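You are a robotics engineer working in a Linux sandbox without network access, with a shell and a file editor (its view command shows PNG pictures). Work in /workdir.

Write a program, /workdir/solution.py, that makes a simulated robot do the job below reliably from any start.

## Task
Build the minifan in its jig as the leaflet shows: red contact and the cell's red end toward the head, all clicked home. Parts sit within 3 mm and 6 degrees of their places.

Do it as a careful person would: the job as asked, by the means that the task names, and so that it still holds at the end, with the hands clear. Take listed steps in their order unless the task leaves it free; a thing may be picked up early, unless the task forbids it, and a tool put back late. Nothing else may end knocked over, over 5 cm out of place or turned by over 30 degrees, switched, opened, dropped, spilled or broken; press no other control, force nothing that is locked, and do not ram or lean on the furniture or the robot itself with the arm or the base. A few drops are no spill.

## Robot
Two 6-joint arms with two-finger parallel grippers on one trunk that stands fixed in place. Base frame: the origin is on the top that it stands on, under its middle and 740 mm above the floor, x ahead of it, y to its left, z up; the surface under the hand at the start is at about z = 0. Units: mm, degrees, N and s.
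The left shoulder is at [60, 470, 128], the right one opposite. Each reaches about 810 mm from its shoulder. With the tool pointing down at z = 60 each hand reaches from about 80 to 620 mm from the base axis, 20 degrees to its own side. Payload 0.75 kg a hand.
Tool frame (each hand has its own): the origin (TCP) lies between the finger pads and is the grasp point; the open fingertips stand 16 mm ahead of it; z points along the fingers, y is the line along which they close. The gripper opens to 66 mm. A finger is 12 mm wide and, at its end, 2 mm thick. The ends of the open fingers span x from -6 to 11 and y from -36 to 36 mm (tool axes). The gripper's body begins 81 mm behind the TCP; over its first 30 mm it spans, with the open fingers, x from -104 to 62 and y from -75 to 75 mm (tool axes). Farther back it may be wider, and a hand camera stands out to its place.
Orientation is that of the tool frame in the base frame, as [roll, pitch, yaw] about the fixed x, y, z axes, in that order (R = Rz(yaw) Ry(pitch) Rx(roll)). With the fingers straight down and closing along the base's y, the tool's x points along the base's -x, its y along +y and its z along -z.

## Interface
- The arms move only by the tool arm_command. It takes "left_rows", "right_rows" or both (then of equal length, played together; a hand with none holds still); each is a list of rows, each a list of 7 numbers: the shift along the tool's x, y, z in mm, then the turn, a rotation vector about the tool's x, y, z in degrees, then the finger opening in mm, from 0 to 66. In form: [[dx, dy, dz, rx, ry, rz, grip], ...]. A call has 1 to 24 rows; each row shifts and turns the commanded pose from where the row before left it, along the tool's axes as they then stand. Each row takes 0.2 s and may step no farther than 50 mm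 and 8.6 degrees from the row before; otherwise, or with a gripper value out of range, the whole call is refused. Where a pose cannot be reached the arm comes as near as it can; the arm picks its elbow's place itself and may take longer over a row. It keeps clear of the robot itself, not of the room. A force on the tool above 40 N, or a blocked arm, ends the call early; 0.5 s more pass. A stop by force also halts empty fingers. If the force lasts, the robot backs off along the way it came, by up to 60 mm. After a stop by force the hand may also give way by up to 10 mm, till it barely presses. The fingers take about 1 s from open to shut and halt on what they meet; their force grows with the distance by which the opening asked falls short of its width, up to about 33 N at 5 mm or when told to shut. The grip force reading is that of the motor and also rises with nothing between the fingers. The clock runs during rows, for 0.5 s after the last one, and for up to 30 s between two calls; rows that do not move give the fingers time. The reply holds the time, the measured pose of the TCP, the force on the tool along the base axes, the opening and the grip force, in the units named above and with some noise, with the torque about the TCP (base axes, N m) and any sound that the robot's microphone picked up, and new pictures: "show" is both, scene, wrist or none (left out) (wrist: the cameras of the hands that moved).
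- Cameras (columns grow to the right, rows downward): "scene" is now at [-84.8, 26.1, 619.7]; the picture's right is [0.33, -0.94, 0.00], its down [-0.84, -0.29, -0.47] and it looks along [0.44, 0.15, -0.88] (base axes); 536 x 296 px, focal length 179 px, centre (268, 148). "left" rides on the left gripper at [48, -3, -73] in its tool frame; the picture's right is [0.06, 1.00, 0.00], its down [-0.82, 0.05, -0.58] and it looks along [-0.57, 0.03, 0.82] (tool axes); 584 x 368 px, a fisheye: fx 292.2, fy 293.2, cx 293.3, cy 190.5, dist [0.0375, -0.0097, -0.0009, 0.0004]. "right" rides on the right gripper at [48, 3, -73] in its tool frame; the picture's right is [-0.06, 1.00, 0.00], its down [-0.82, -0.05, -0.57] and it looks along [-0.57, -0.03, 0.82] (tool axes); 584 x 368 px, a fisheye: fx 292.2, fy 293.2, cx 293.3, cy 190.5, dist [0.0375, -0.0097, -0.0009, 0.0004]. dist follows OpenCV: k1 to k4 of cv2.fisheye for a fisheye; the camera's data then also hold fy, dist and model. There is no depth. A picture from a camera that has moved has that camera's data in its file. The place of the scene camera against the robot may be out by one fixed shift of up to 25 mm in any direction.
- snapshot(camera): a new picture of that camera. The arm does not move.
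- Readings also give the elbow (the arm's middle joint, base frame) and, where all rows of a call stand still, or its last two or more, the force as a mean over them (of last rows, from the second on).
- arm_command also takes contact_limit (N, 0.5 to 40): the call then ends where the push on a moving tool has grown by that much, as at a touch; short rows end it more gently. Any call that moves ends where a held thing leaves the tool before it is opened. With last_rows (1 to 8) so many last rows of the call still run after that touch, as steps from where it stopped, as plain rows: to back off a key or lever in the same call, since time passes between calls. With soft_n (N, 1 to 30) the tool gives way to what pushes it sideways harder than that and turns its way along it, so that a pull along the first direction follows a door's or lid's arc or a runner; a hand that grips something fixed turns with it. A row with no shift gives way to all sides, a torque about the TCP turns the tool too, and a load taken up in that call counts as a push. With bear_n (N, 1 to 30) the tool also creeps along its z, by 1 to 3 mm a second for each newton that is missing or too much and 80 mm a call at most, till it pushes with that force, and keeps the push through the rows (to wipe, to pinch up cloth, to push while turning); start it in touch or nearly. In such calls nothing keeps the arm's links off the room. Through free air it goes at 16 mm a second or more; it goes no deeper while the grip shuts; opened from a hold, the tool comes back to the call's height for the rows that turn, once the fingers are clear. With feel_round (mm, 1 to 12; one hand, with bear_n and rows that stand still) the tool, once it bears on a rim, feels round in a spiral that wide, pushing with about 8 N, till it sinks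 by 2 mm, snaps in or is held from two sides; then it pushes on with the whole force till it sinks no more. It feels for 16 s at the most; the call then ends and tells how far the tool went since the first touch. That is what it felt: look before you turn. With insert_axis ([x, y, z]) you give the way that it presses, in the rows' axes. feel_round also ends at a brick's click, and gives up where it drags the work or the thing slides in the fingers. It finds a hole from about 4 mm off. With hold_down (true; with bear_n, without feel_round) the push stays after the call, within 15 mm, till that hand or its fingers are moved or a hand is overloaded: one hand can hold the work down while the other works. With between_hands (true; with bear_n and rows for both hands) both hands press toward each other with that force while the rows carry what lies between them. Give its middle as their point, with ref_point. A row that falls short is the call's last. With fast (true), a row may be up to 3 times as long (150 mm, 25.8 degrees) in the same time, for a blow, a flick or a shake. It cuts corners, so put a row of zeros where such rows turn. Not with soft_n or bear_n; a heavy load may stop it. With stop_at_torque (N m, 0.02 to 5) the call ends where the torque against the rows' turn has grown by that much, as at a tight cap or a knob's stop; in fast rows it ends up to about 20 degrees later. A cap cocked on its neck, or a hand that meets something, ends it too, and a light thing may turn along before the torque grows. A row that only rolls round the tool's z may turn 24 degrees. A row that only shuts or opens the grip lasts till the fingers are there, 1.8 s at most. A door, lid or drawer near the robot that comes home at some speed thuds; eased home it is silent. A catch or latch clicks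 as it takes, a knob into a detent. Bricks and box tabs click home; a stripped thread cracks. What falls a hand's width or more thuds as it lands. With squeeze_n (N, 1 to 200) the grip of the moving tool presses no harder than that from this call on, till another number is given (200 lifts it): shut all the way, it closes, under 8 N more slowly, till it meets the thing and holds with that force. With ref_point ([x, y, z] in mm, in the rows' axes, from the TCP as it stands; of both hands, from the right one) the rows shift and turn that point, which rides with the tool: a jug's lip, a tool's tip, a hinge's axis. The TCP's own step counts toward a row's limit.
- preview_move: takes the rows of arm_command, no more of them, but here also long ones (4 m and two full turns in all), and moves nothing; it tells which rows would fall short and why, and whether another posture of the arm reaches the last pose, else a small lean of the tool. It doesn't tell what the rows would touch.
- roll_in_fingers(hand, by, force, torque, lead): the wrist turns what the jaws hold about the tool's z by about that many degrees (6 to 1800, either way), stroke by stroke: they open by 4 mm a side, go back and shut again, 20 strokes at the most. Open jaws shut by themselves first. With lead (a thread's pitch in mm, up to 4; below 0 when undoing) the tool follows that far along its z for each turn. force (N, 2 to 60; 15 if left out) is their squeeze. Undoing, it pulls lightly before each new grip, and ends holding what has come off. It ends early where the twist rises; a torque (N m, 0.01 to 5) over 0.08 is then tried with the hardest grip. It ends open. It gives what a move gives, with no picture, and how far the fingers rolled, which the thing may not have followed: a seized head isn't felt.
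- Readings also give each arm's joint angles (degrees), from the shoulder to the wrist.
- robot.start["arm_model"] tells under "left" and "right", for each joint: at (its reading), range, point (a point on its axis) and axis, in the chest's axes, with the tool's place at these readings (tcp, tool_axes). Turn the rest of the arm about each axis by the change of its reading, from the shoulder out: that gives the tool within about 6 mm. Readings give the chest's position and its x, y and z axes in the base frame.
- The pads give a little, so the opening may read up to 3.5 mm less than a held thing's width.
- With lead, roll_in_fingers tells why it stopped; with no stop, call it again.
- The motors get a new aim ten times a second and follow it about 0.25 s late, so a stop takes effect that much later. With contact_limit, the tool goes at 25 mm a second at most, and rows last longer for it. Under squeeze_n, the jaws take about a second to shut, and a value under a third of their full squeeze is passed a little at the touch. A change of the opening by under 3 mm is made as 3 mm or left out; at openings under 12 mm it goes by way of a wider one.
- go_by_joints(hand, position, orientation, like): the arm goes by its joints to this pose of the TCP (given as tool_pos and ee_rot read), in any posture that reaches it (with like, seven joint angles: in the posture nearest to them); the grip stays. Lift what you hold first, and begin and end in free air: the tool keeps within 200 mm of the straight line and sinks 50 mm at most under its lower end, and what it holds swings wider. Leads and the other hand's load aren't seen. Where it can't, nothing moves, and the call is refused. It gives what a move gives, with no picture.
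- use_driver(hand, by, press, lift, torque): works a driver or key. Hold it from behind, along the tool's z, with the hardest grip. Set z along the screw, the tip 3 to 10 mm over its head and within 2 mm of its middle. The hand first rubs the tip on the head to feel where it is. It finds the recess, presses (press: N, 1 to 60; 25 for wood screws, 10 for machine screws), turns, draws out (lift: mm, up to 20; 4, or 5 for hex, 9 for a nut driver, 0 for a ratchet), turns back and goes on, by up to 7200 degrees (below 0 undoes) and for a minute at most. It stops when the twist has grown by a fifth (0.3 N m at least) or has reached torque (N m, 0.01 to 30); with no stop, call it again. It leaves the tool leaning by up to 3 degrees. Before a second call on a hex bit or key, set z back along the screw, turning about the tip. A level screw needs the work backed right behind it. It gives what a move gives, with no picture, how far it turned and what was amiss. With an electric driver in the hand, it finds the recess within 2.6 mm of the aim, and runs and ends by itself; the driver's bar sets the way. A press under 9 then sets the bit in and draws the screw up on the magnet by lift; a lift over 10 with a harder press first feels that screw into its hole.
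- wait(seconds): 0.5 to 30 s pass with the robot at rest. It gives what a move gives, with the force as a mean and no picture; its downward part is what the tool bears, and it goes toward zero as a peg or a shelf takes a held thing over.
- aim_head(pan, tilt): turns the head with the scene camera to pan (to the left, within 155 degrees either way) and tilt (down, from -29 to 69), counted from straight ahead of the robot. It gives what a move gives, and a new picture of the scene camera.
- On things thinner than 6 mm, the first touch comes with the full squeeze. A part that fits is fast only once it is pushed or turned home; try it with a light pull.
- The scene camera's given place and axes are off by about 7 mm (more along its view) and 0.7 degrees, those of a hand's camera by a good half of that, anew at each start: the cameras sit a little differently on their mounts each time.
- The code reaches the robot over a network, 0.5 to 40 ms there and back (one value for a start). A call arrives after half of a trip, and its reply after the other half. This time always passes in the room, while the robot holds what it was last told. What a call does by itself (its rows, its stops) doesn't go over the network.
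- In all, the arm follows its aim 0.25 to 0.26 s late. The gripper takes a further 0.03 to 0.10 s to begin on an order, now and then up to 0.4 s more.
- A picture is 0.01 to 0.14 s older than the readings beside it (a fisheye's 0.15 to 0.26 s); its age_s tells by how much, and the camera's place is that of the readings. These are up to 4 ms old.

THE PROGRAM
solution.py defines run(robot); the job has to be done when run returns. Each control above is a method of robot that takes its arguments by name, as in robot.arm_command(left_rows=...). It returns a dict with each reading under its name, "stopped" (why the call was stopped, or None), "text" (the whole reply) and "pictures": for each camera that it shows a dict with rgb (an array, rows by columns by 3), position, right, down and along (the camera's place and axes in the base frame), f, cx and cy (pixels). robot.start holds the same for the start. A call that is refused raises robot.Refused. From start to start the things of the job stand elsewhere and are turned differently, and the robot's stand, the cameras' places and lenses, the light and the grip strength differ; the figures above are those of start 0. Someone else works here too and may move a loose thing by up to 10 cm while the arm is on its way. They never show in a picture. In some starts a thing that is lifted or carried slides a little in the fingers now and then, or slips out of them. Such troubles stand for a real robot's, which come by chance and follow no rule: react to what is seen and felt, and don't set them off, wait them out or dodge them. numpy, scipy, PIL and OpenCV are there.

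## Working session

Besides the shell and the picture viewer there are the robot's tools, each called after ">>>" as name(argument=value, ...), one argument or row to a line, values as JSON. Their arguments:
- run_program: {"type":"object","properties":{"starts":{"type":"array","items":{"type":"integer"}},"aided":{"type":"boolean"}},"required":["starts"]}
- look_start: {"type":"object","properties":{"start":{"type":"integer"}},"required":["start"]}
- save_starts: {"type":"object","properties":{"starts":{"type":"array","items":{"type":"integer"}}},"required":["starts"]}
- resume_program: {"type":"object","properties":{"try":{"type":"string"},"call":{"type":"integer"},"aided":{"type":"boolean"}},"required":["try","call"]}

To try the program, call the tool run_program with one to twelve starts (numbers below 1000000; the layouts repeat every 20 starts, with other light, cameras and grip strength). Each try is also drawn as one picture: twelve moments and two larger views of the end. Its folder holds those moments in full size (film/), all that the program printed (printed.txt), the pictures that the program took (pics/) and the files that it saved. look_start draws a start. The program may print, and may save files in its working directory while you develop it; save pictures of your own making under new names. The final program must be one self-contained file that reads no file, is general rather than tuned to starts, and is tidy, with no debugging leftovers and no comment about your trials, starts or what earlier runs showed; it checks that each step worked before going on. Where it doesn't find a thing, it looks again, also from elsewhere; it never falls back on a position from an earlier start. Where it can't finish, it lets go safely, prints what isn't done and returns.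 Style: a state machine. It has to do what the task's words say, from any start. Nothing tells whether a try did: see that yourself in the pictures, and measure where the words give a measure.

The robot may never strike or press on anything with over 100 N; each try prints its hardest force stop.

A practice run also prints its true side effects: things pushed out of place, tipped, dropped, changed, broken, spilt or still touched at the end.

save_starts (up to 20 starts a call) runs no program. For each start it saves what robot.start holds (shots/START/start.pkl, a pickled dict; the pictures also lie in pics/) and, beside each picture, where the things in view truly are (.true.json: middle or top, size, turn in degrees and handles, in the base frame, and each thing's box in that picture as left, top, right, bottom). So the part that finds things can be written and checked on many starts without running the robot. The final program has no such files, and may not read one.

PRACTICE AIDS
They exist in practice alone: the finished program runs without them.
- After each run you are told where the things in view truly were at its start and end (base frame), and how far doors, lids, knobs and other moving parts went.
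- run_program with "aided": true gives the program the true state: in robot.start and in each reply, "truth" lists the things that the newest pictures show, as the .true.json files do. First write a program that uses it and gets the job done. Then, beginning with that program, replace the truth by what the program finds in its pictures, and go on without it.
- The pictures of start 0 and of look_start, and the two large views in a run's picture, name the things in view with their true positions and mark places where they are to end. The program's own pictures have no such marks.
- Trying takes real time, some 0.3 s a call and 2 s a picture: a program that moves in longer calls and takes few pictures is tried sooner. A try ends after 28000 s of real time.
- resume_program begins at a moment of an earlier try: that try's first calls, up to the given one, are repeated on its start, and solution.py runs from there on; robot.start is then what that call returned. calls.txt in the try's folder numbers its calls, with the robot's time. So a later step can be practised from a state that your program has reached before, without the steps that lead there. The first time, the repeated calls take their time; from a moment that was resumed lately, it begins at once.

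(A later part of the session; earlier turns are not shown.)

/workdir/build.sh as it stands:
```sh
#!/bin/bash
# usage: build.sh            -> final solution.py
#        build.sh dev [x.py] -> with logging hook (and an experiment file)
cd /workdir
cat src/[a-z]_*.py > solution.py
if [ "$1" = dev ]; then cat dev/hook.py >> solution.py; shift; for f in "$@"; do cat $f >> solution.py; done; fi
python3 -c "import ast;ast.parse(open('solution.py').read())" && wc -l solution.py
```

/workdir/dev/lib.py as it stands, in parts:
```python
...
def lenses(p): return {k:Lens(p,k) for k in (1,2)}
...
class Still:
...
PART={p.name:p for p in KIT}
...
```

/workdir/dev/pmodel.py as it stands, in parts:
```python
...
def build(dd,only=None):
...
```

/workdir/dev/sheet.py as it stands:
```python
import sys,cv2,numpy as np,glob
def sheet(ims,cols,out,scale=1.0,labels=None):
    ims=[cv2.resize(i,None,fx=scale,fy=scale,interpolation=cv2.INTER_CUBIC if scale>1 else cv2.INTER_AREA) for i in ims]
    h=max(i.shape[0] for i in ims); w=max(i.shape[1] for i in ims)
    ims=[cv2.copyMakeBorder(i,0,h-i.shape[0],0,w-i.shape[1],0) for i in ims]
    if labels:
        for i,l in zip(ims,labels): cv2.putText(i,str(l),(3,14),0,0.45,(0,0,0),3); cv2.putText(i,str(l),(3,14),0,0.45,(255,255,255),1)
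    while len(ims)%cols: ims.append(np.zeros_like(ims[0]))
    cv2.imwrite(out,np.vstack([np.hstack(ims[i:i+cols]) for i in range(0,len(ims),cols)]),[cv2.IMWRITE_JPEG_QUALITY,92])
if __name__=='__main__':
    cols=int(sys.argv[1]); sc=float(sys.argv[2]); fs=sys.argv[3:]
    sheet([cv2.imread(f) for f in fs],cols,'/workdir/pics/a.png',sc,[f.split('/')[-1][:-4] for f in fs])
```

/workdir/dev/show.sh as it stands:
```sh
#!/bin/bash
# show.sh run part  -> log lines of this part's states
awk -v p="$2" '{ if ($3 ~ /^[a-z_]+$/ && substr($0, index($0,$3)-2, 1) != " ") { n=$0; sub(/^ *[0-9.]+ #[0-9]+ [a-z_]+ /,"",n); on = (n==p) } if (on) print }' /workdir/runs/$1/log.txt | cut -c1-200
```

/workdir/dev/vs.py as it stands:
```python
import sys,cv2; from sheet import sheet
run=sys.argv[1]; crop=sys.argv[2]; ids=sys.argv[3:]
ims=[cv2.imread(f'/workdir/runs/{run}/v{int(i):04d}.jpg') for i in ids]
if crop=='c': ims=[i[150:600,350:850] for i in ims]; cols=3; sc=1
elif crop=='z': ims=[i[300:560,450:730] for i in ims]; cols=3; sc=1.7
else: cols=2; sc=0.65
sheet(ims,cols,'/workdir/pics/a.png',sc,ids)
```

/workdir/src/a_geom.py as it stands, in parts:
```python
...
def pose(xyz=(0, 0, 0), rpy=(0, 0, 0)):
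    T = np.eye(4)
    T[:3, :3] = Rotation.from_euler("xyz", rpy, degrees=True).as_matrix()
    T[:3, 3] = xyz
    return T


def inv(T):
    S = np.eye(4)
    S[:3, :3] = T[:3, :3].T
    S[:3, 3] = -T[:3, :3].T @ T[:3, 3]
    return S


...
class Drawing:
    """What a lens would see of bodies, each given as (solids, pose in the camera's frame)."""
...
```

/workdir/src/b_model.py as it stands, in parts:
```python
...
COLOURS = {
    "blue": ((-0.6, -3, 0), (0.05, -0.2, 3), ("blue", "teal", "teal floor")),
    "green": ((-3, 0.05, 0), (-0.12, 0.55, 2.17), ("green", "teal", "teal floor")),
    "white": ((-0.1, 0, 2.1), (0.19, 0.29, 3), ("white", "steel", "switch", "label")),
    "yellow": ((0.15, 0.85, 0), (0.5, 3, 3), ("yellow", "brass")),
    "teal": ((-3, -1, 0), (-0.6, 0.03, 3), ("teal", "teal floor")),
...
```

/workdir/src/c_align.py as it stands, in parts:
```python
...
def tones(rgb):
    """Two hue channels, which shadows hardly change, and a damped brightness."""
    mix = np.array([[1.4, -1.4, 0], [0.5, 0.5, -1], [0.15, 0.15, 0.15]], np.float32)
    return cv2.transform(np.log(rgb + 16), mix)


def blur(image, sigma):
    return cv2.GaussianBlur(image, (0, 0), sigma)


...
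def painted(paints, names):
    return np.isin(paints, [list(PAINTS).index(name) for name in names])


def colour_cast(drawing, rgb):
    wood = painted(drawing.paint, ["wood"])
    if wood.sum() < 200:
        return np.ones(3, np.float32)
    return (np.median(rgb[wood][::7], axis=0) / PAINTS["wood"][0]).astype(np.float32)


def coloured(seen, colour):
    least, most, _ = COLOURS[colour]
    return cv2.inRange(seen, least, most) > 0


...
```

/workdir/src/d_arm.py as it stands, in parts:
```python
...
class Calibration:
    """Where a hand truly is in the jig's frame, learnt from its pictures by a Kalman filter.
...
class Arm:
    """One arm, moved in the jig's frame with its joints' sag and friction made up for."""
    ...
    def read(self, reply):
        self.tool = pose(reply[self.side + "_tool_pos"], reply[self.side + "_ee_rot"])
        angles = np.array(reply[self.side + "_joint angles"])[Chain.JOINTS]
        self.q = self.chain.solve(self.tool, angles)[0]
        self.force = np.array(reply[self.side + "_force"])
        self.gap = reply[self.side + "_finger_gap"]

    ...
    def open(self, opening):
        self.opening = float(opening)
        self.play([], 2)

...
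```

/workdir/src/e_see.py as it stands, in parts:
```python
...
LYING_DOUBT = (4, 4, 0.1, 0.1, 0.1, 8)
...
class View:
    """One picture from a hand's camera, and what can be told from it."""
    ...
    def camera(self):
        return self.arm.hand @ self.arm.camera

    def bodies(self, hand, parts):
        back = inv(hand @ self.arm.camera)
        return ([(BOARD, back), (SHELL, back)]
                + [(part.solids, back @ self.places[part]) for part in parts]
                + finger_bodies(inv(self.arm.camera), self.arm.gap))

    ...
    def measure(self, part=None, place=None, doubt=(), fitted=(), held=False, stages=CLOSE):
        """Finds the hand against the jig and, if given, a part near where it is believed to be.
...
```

View /workdir/pics/a.png

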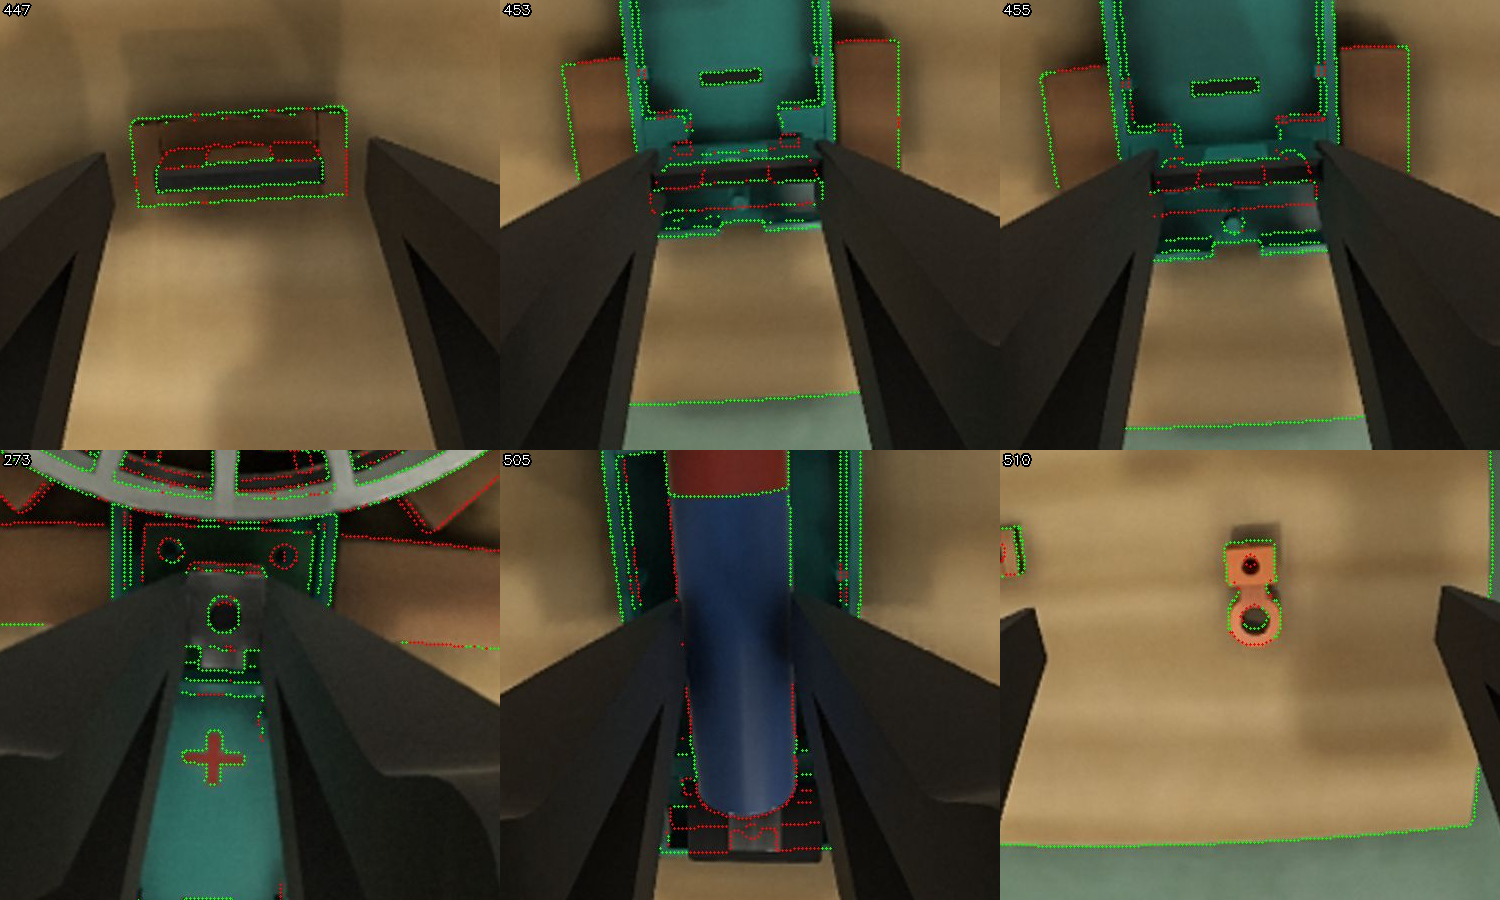

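```bash
cd /workdir && dev/show.sh 012_start9 "circuit board" | cut -c7-190;  dev/show.sh 012_start9 "switch cover" | grep -v "^.*   h \|push" | cut -c7-190; ls pics; cd dev; python3 - <<'E'
import cv2,glob
from sheet import sheet
fs=sorted(glob.glob('/workdir/runs/005_start9/pics/*_*t.png'))
sheet([cv2.imread(f) for f in fs],7,'/workdir/pics/b.png',0.35,[f.split('/')[-1][:-4] for f in fs])
E
```

```text
 #288 find_part circuit board
 #288 choose_grasp circuit board
 #288 approach circuit board
 #289    move left [-171.04  119.84   75.5 ] miss [-2.1  -1.77  0.21  0.75  0.4   0.17] q [  60.   -3.  118.  -15.   58. -110.]
 #290    see jig 0.79/671 dhand [-0.19  0.25  0.02  0.13  0.2   0.19] circuit board 0.83/150 d [-0.62  0.8   0.01 -0.   -0.   -0.8 ] at [-171.66  120.63    0.01    0.      0.     -0.16
 #290    search {}
 #290 STOPPED the circuit board is not where it was
 #292    move left [-169.63  122.37  114.86] miss [ 1.48 -1.35  0.83  0.35  0.24 -0.14] q [  60.   -6.  114.  -14.   65. -112.]
 #345 find_part switch cover
 #345 choose_grasp switch cover
 #346    move left [-70.18  -0.84  62.  ] miss [-0.54  0.25  1.18  0.02 -0.07  0.02] q [  57.   24.   84.  -14.   62. -130.]
 #348    move left [-186.26  300.62  240.24] miss [ 5.32 -2.68  2.52  0.29  0.54  0.1 ] q [ 25. -26. 107.   0.  99.  25.]
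 #348 approach switch cover
 #350    move right [  23.53 -119.72   80.  ] miss [ 4.91 -5.59  4.88  0.48 -0.24 -0.2 ] q [  54.   36.   64.  -22.   64. -119.]
 #351    see jig 0.78/1291 dhand [-3.19  3.53 -1.62  0.86  0.19  0.  ] switch cover 1.00/177 d [-0.77 -0.37  0.03 -0.   -0.    0.16] at [  22.77 -120.09    0.02    0.     -0.01    0.24
 #351    search {'switch cover': ([22.7, -120.1], 0)}
 #351 pick switch cover
 #352    move right [  22.67 -120.06   29.93] miss [ 1.88 -3.61 -1.39 -0.42  0.21 -0.35] q [  53.   38.   70.  -24.   57. -115.]
 #356    settle False 4 [ 1.83 -3.76 -1.43 -0.42  0.21 -0.35] -> [ 0.61  1.02  3.54  0.37 -0.19  0.08]
 #357    see jig 0.83/868 dhand [ 0.17 -0.1   0.06  0.1   0.11  0.02] switch cover 1.00/258 d [ 0.08 -0.19  0.08  0.01 -0.01 -0.09] at [  22.75 -120.25    0.11    0.01   -0.01    0.05]
 #358    move right [  22.75 -120.25   10.11] miss [ 0.58 -0.82 -4.6  -0.12  0.46 -0.11] q [  53.   39.   71.  -26.   55. -113.]
 #361    settle True 3 [ 0.48 -0.86 -4.68 -0.12  0.46 -0.11] -> [ 0.17  0.03  0.43 -0.12 -0.05  0.08]
 #362    see jig 0.84/617 dhand [ 0.06 -0.07 -0.2   0.07 -0.15  0.07] switch cover 1.00/313 d [ 0.19  0.06  0.11  0.01 -0.01 -0.  ] at [  22.94 -120.18    0.21    0.02   -0.02    0.05]
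 #367    settle True 5 [ 0.08  0.35  0.8  -0.19  0.19  0.1 ] -> [ 0.25  0.69  0.67  0.28  0.18 -0.24]
 #368 carry switch cover
 #369    move right [  23.14 -118.53   22.48] miss [ 0.29  0.43  6.9   0.35 -0.06  0.38] q [  53.   39.   70.  -25.   56. -114.]
 #370    move right [  22.84 -119.11   72.  ] miss [-0.19  0.01  1.33 -0.05 -0.06  0.46] q [  53.   36.   65.  -23.   64. -118.]
 #371    move right [-67.78   0.    72.  ] miss [ 0.62 -1.55 -6.07  0.06  0.48  0.2 ] q [  68.   56.   27.  -24.   86. -114.]
 #372    move right [-67.78   0.    34.06] miss [-1.03 -1.15 -0.65 -0.25  0.16 -0.35] q [  67.   54.   38.  -24.   77. -110.]
 #372 align switch cover
 #373    see jig 0.79/1932 dhand [-2.02 -1.34 -0.45 -0.02 -0.65 -0.12] switch cover 0.83/234 d [ 0.12 -0.08  0.85 -0.09 -2.27  0.37] at [-68.22  -0.08  25.5    0.23  -3.08   0.64]
 #381    settle True 8 [ 0.22  0.08 -9.7  -0.23  3.08 -0.64] -> [ 0.14  0.62  0.34 -0.75  0.24 -0.19]
 #382    see jig 0.76/1869 dhand [ 0.46 -0.02  0.14 -0.02 -0.16 -0.02] switch cover 0.76/220 d [-0.21  0.08 -0.45 -0.03 -0.27  0.07] at [-67.82  -0.56  15.15   0.71  -0.67   0.24]
 #392    settle False 10 [-0.18  0.56 -3.35 -0.71  0.67 -0.24] -> [-0.38  0.29 -0.54 -0.23  0.12 -0.13]
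 #393    see jig 0.75/1821 dhand [-0.03 -0.01 -0.17 -0.03 -0.03  0.03] switch cover 0.80/226 d [-0.03 -0.01 -0.01 -0.02  0.31  0.05] at [-67.73  -0.23  12.15   0.18   0.16   0.21]
 #403    settle False 10 [-0.27  0.23 -0.35 -0.18 -0.16 -0.21] -> [-0.03 -0.41 -0.21 -0.42  0.34 -0.07]
 #403 insert switch cover
 #403       start off [ 0.03  0.41  6.81  0.42 -0.34  0.07] F [ 4.6 11.2 -0.1] gap 39.1
 #405    see jig 0.77/1892 dhand [ 0.53  0.57  0.12 -0.12 -0.15 -0.04] switch cover 0.86/243 d [ 0.04 -0.05  0.13  0.08 -0.34 -0.01] at [-67.44   1.6   13.21   0.54  -0.52   0.07]
 #412    !! None {'heard': 'snap'}
 #413    see jig 0.73/1796 dhand [ 0.79 -0.28  0.09 -0.03  0.01 -0.18] switch cover 0.85/180 d [ 0.19  0.03  0.25 -0.05 -1.69  0.38] at [-67.51  -0.14   4.58  -0.96  -1.8   -0.31]
 #414       relax off [ 0.69  0.25  0.27 -1.5  -1.71 -0.5 ] F [ -5.  -10.7  -0.8] gap 39.1
 #414 release switch cover
 #416    move right [-66.88   1.04  45.66] miss [ 0.69 -0.97 -1.86 -0.22 -0.14  0.1 ] q [  67.   64.   15.  -21.   91. -116.]
 #416 verify switch cover
 #417    see jig 0.75/1939 dhand [-0.71 -1.31 -0.43  0.    0.13 -0.04] switch cover 0.86/140 d [-0.11  0.1   0.48 -0.23 -0.22 -0.18] at [-68.07   0.06   5.68  -0.23  -0.22  -0.18]
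a.png
b.png
```

View /workdir/pics/b.png

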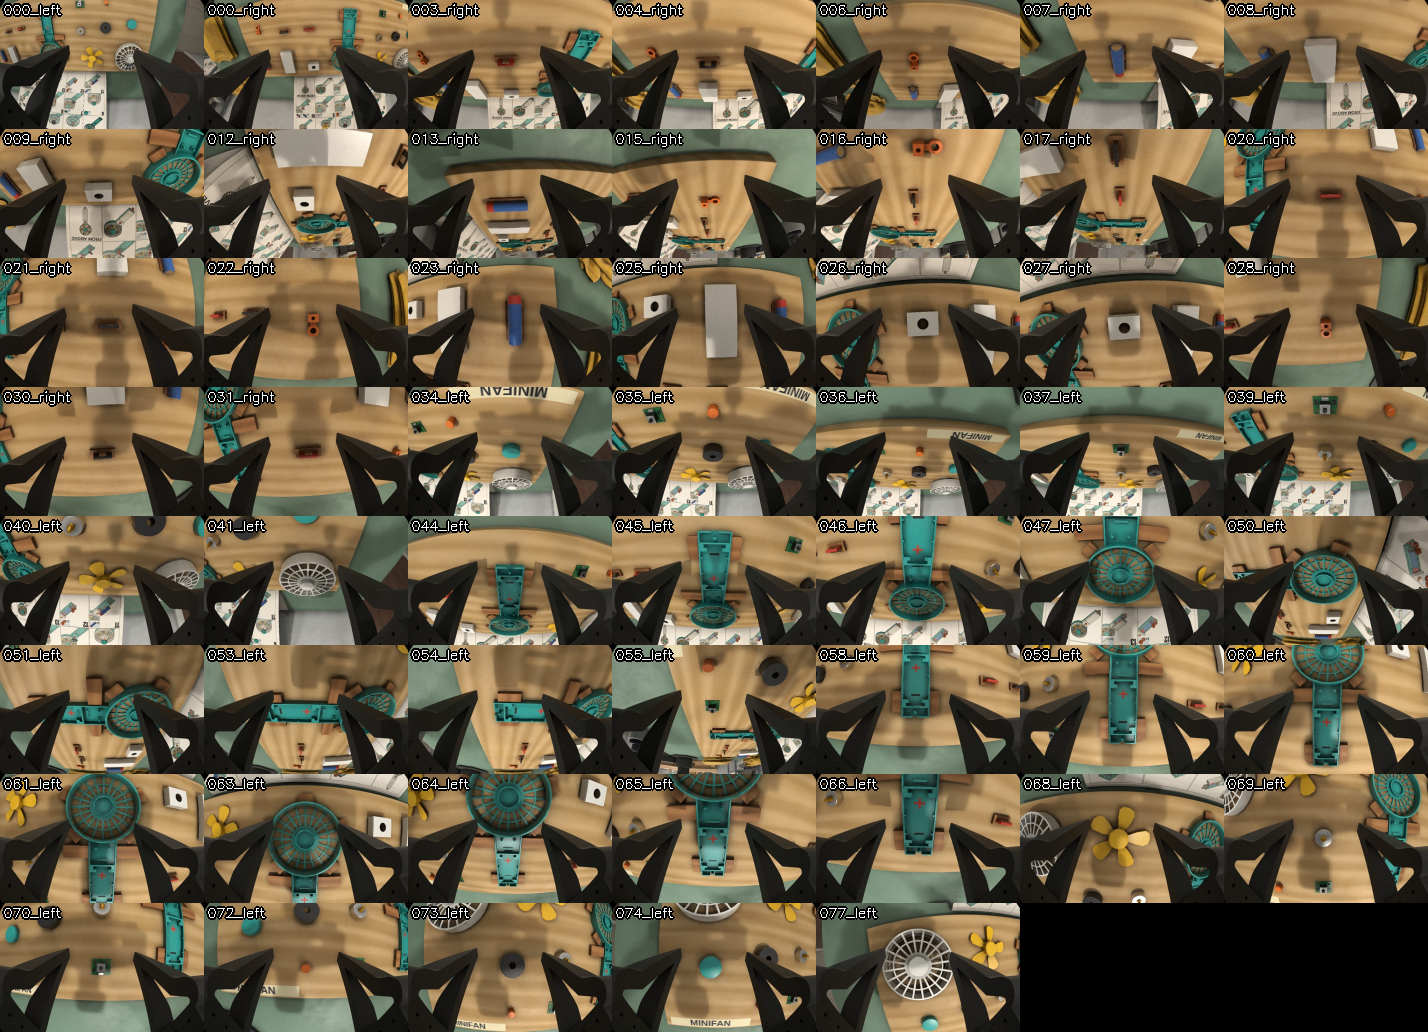

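```bash
cd /workdir/dev; python3 - <<'E'
import cv2,glob
from sheet import sheet
fs=sorted(glob.glob('/workdir/runs/004_start8/pics/*_*t.png'))+sorted(glob.glob('/workdir/runs/003_start2/pics/*_*t.png'))
print(len(fs))
sheet([cv2.imread(f) for f in fs],8,'/workdir/pics/b.png',0.25,[f.split('/')[-3][:3]+f.split('/')[-1][:-4] for f in fs])
E
```

```text
36
```

View /workdir/pics/b.png

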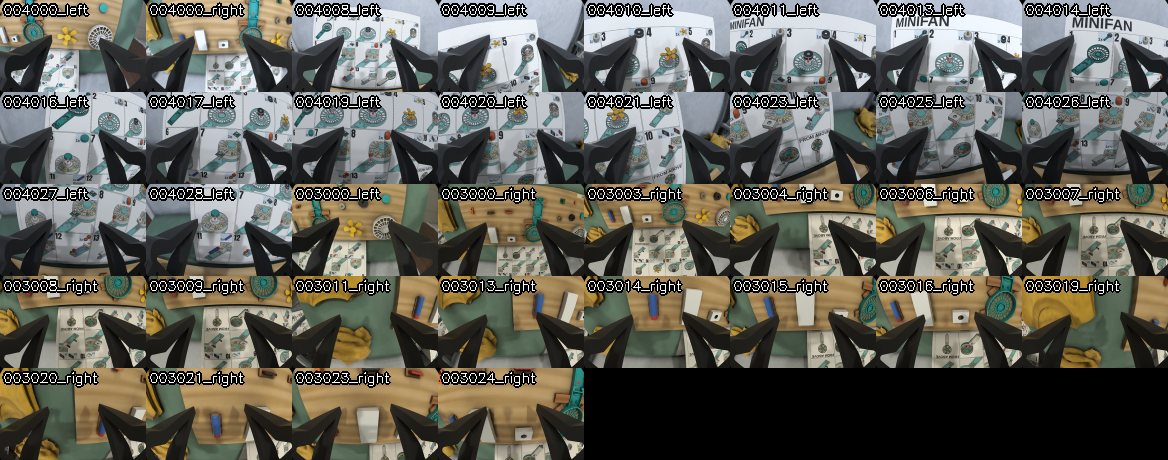

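```bash
cd /workdir/dev; python3 - <<'E'
import cv2,glob
from sheet import sheet
fs=['/workdir/runs/004_start8/pics/%03d_left.png'%i for i in (17,21,23,25,26,27)]
sheet([cv2.imread(f)[:, 130:460] for f in fs],3,'/workdir/pics/b.png',1.5)
E
```

```text
(no output)
```

View /workdir/pics/b.png

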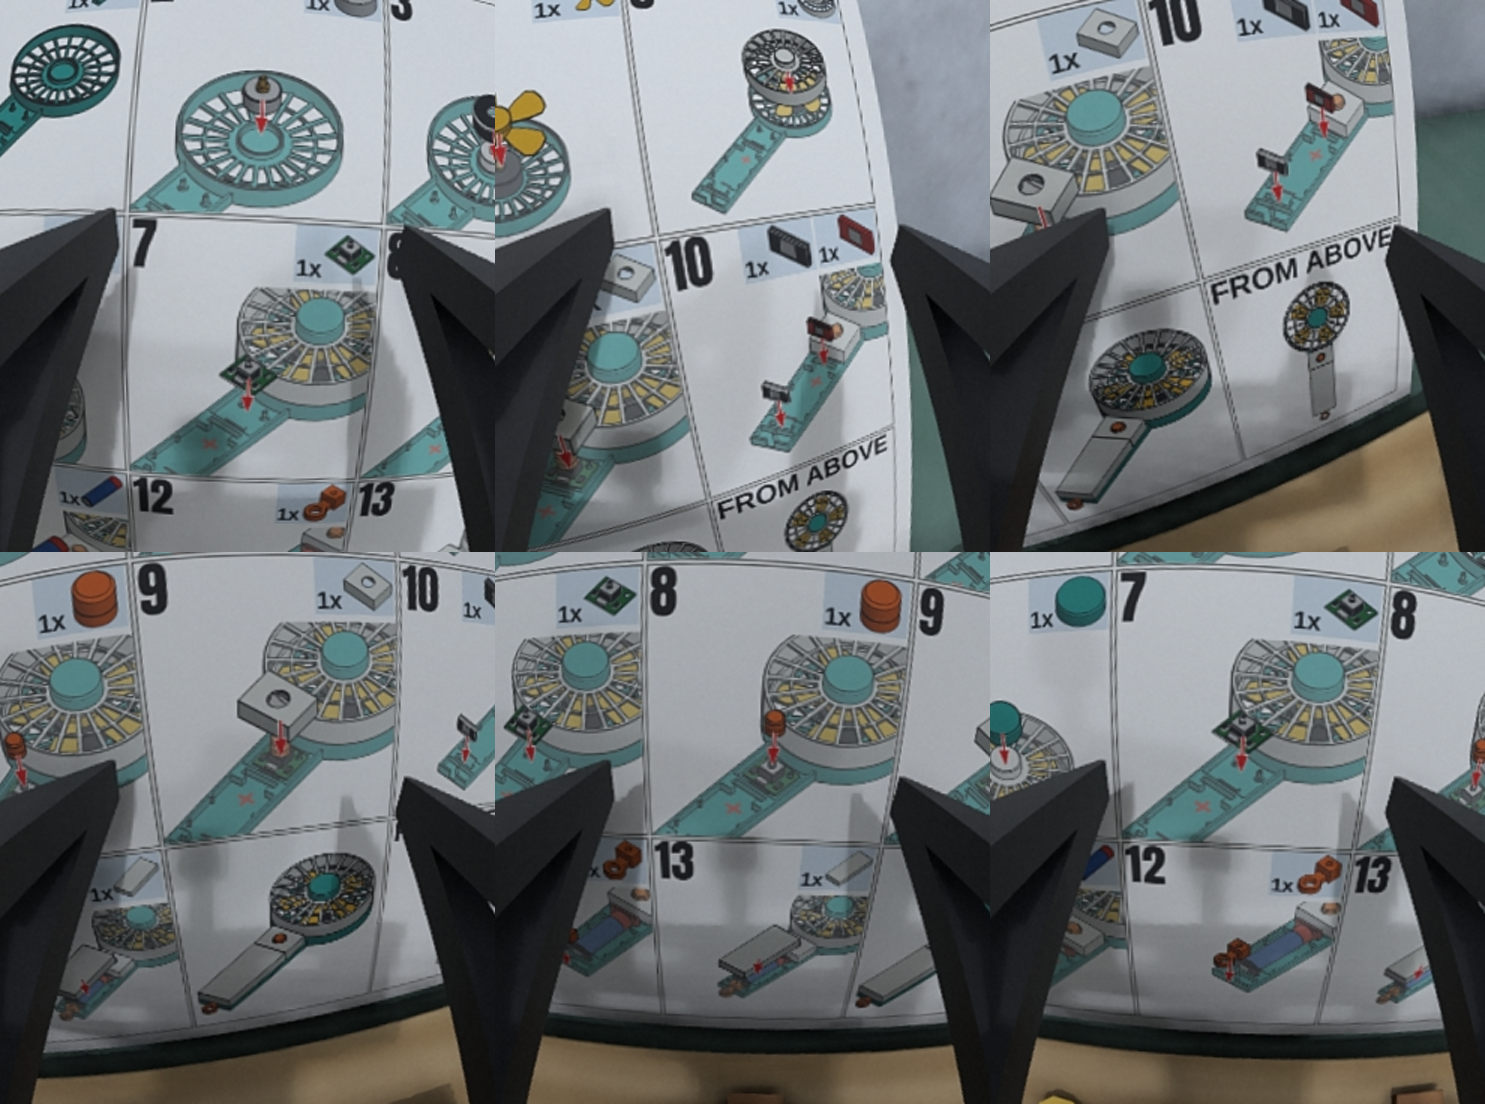

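```bash
cd /workdir
cat > dev/replay.py <<'E'
from lib import *
import json,os
class Run:
    def __init__(s,run):
        s.dir=f'/workdir/runs/{run}'; s.log,s.views,s.start=pickle.load(open(s.dir+'/log.pkl','rb'))
        s.start['pictures']={k:s.pic(0,k) for k in ('left','right')}
        s.arms={k:Arm(Still(s.start),k) for k in ('left','right')}
    def pic(s,call,side):
        f=f'{s.dir}/pics/{call:03d}_{side}'; p=json.load(open(f+'.json')); p['rgb']=cv2.imread(f+'.png')[:,:,::-1].copy(); return p
    def view(s,v):
        if isinstance(v,int): v=[w for w in s.views if w['call']==v][-1]
        arm=s.arms[v['side']]; arm.q=v['q']; arm.gap=v['gap']; arm.camera=v['camera']
        arm.calibration=Calibration(arm.chain,v['jig']); arm.calibration.state=v['state'].copy(); arm.calibration.cover=v['cover'].copy()
        view=View.__new__(View); view.arm=arm; view.places={PART[k]:T for k,T in v['places'].items()}; view.rgb=s.pic(v['call'],v['side'])['rgb']; view.lens=arm.lenses[1]
        return view,v
    def truth(s,call):
        return {t['name']:t for t in s.log[call-1][2].get('truth',[])}
E
cat runs/012_start9/pics/290_left.json; ls runs/012_start9/pics | head -20; cd dev; cat > t10.py <<'E'
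from replay import *
ims=[]
for run,c in (('012_start9',290),('012_start2',510),('012_start2',258)):
    R=Run(run); view,v=R.view(c); p=PART[v['part']]
    s=view.measure(p,v['place'],LYING_DOUBT); del view.places[p]
    rgb=blur(view.rgb.astype(np.float32),.7); bodies=view.bodies(view.arm.hand,view.places); known=Drawing(view.lens,bodies,view.camera[2,:3])
    seen=tones(rgb/colour_cast(known,rgb)); m=coloured(seen,p.colour)
    d=Drawing(view.lens,[(p.solids,inv(view.camera)@s.place)],view.camera[2,:3]); dm=painted(d.paint,COLOURS[p.colour][2])
    print(p.name,colour_cast(known,rgb),dm.sum(),(m&dm).sum(),np.percentile(seen[dm],(10,50,90),axis=0).T, np.median(rgb[dm],axis=0))
    ims+= [view.rgb[100:280,200:400,::-1],(m[100:280,200:400,None]*np.full(3,255)).astype(np.uint8)]
    print(R.truth(c).get('circuit board'))
sheet(ims,6,'../pics/a.png',1.2)
E
python3 t10.py
```

```text
000_left.json
000_left.png
000_right.json
000_right.png
000_scene.json
000_scene.png
006_left.json
006_left.png
010_right.json
010_right.png
012_right.json
012_right.png
017_left.json
017_left.png
019_left.json
019_left.png
023_left.json
023_left.png
026_left.json
026_left.pngcat: runs/012_start9/pics/290_left.json: No such file or directory
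Traceback (most recent call last):
  File "/workdir/dev/t10.py", line 4, in <module>
    R=Run(run); view,v=R.view(c); p=PART[v['part']]
                       ~~~~~~^^^
  File "/workdir/dev/replay.py", line 14, in view
    view=View.__new__(View); view.arm=arm; view.places={PART[k]:T for k,T in v['places'].items()}; view.rgb=s.pic(v['call'],v['side'])['rgb']; view.lens=arm.lenses[1]
                                                                                                            ~~~~~^^^^^^^^^^^^^^^^^^^^^
  File "/workdir/dev/replay.py", line 9, in pic
    f=f'{s.dir}/pics/{call:03d}_{side}'; p=json.load(open(f+'.json')); p['rgb']=cv2.imread(f+'.png')[:,:,::-1].copy(); return p
                                                     ~~~~^^^^^^^^^^^
FileNotFoundError: [Errno 2] No such file or directory: '/workdir/runs/012_start9/pics/290_left.json'
```

View /workdir/pics/a.png

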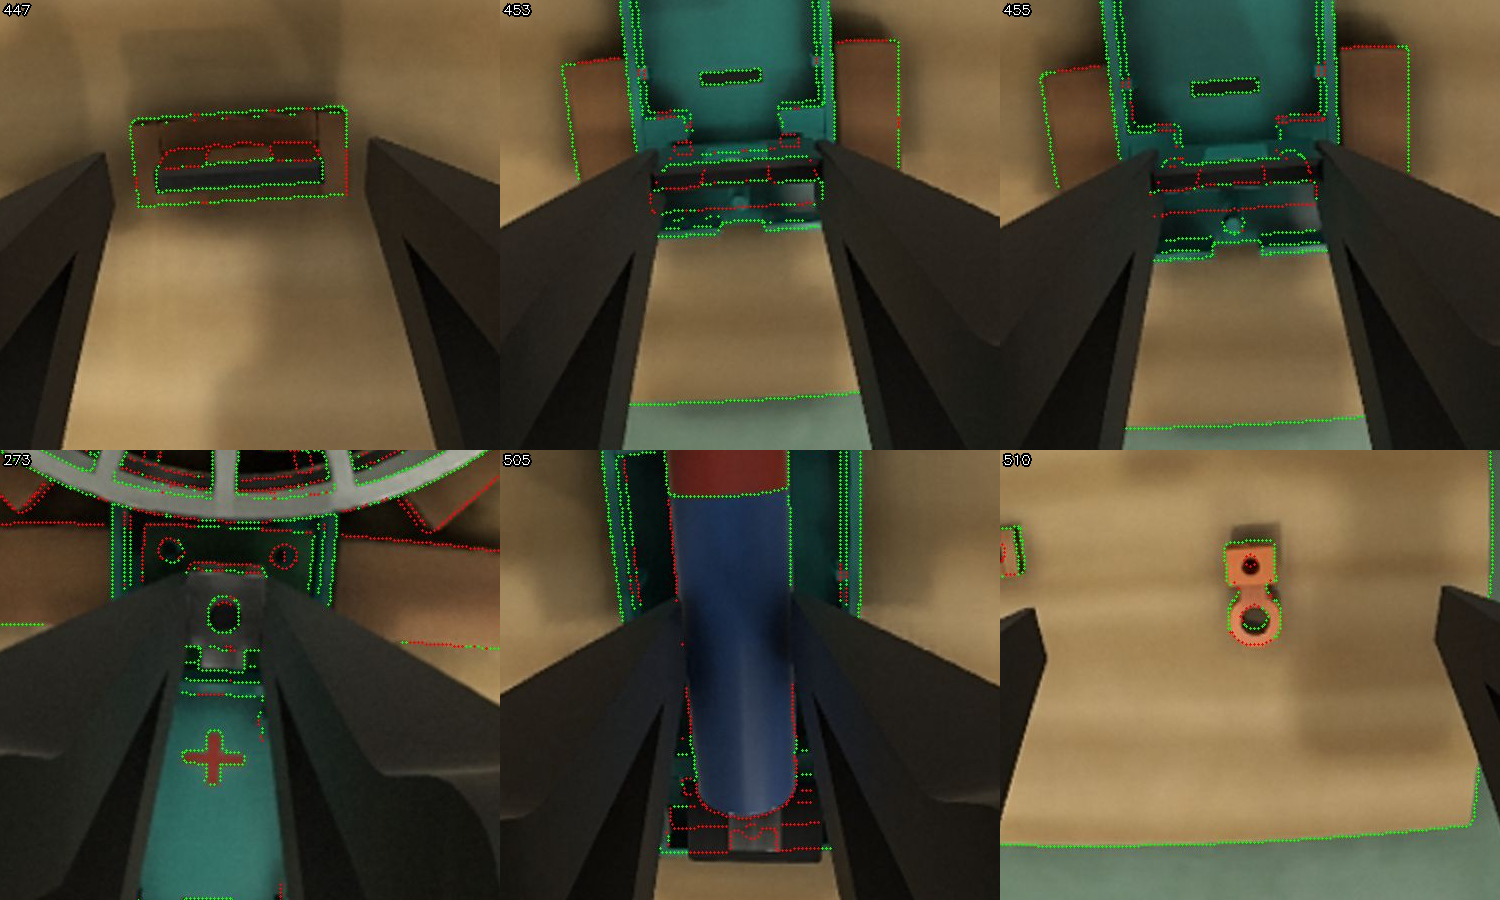

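```bash
cd /workdir; ls runs/012_start9/pics | grep png | tr '\n' ' '; echo; ls runs/012_start9/v*.jpg | wc -l; du -sh runs/*; df -h . | tail -1
```

```text
000_left.png 000_right.png 000_scene.png 006_left.png 010_right.png 012_right.png 017_left.png 019_left.png 023_left.png 026_left.png 033_left.png 042_left.png 054_left.png 067_left.png 081_left.png 086_left.png 091_left.png 097_left.png 101_left.png 104_left.png 112_left.png 115_left.png 120_left.png 133_left.png 143_left.png 148_left.png 151_left.png 156_left.png 158_left.png 165_left.png 169_left.png 176_left.png 185_left.png 195_left.png 200_left.png 202_left.png 206_left.png 208_left.png 221_left.png 228_left.png 240_left.png 247_left.png 257_left.png 262_left.png 266_left.png 269_left.png 272_left.png 282_left.png 286_left.png 298_left.png 315_left.png 321_left.png 325_left.png 327_left.png 332_left.png 337_left.png 340_left.png 346_left.png 352_left.png 360_left.png 369_left.png 381_left.png 385_left.png 392_right.png 399_right.png 404_right.png 415_right.png 425_right.png 436_right.png 448_right.png 457_right.png 461_right.png 
69
868K	runs/002_start2
20M	runs/003_start2
20M	runs/004_start8
54M	runs/005_start9
5.0M	runs/006_start9
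6.7M	runs/007_start9
5.0M	runs/008_start9
11M	runs/009_start9
5.3M	runs/010_start9
17M	runs/011_start9
45M	runs/012_start2
36M	runs/012_start9
/dev/vda        252G  1.7G   80G   3% /
```

```bash
cd /workdir/dev; python3 - <<'E'
s=open('replay.py').read()
s=s.replace("""        s.start['pictures']""","""        files=sorted(int(os.path.basename(f).split('_')[0]) for f in glob.glob(s.dir+'/pics/*t.png')); files=[f for f in files if f]
        s.num=dict(zip([i+1 for i,l in enumerate(s.log) if l[1].get('show')],files)); s.num[0]=0
        s.start['pictures']""").replace("{call:03d}_","{s.num[call]:03d}_")
open('replay.py','w').write(s)
E
python3 t10.py; head -50 ../runs/012_start9/calls.txt | tail -22; grep -n " #3[0-9] " ../runs/012_start9/log.txt | cut -c1-100
```

```text
circuit board [0.77 0.78 0.81] 1243 743 [[-0.55 -0.32 -0.07]
 [ 0.11  0.16  0.29]
 [ 1.98  2.1   2.27]] [65.21 87.89 61.42]
{'name': 'circuit board', 'centre': [275.0, 195.0, 29.0], 'size': [28.0, 24.0, 15.0], 'yaw': -90.0, 'tilt': 0, 'foot_top_z': [21.0, 36.0]}
strap eye [0.84 0.86 0.87] 1080 261 [[0.59 0.72 0.79]
 [0.57 0.66 0.79]
 [1.98 2.24 2.3 ]] [182.4  108.6   64.57]
{'name': 'circuit board', 'centre': [379.0, 25.0, 34.0], 'size': [28.0, 24.0, 15.0], 'yaw': -90.0, 'tilt': 0, 'foot_top_z': [26.0, 41.0]}
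circuit board [0.75 0.79 0.8 ] 1301 897 [[-0.55 -0.32 -0.05]
 [ 0.1   0.15  0.3 ]
 [ 1.93  2.07  2.23]] [59.72 80.94 56.16]
{'name': 'circuit board', 'centre': [275.0, 145.0, 29.0], 'size': [28.0, 24.0, 15.0], 'yaw': -90.0, 'tilt': 0, 'foot_top_z': [21.0, 36.0]}
29 44.8 s arm_command
30 45.7 s arm_command
31 46.7 s arm_command
32 48.2 s arm_command
33 49.2 s arm_command
34 49.9 s arm_command
35 50.9 s arm_command
36 51.7 s arm_command
37 52.4 s arm_command
38 53.2 s arm_command
39 53.9 s arm_command
40 54.7 s arm_command
41 55.4 s arm_command
42 56.2 s arm_command
43 57.0 s arm_command
44 57.7 s arm_command
45 58.4 s arm_command
46 59.4 s arm_command
47 60.2 s arm_command
48 60.9 s arm_command
49 61.7 s arm_command
50 62.4 s arm_command
37:  45.7 #30    move left [-87.49 119.12  19.42] miss [ 1.04  0.74  2.05 -0.34 -0.23  0.  ] q [  47
38:  46.7 #31    move left [-88.6  118.46  69.5 ] miss [ 1.54 -0.04  1.37  0.17  0.17  0.07] q [  47
39:  48.2 #32    move left [-0.69  0.18 69.5 ] miss [ 4.47  1.04 -4.73  0.22 -0.14 -0.26] q [  49.  
40:  49.2 #33    move left [-0.69  0.18 28.26] miss [-0.66 -0.09 -3.18 -0.05 -0.08  0.05] q [  49.  
41:  49.2 #33 align motor
42:  49.9 #34    see jig 0.83/2158 dhand [-0.82 -0.28  0.25  0.01 -0.26  0.17] motor 0.67/91 d [-0.4
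```

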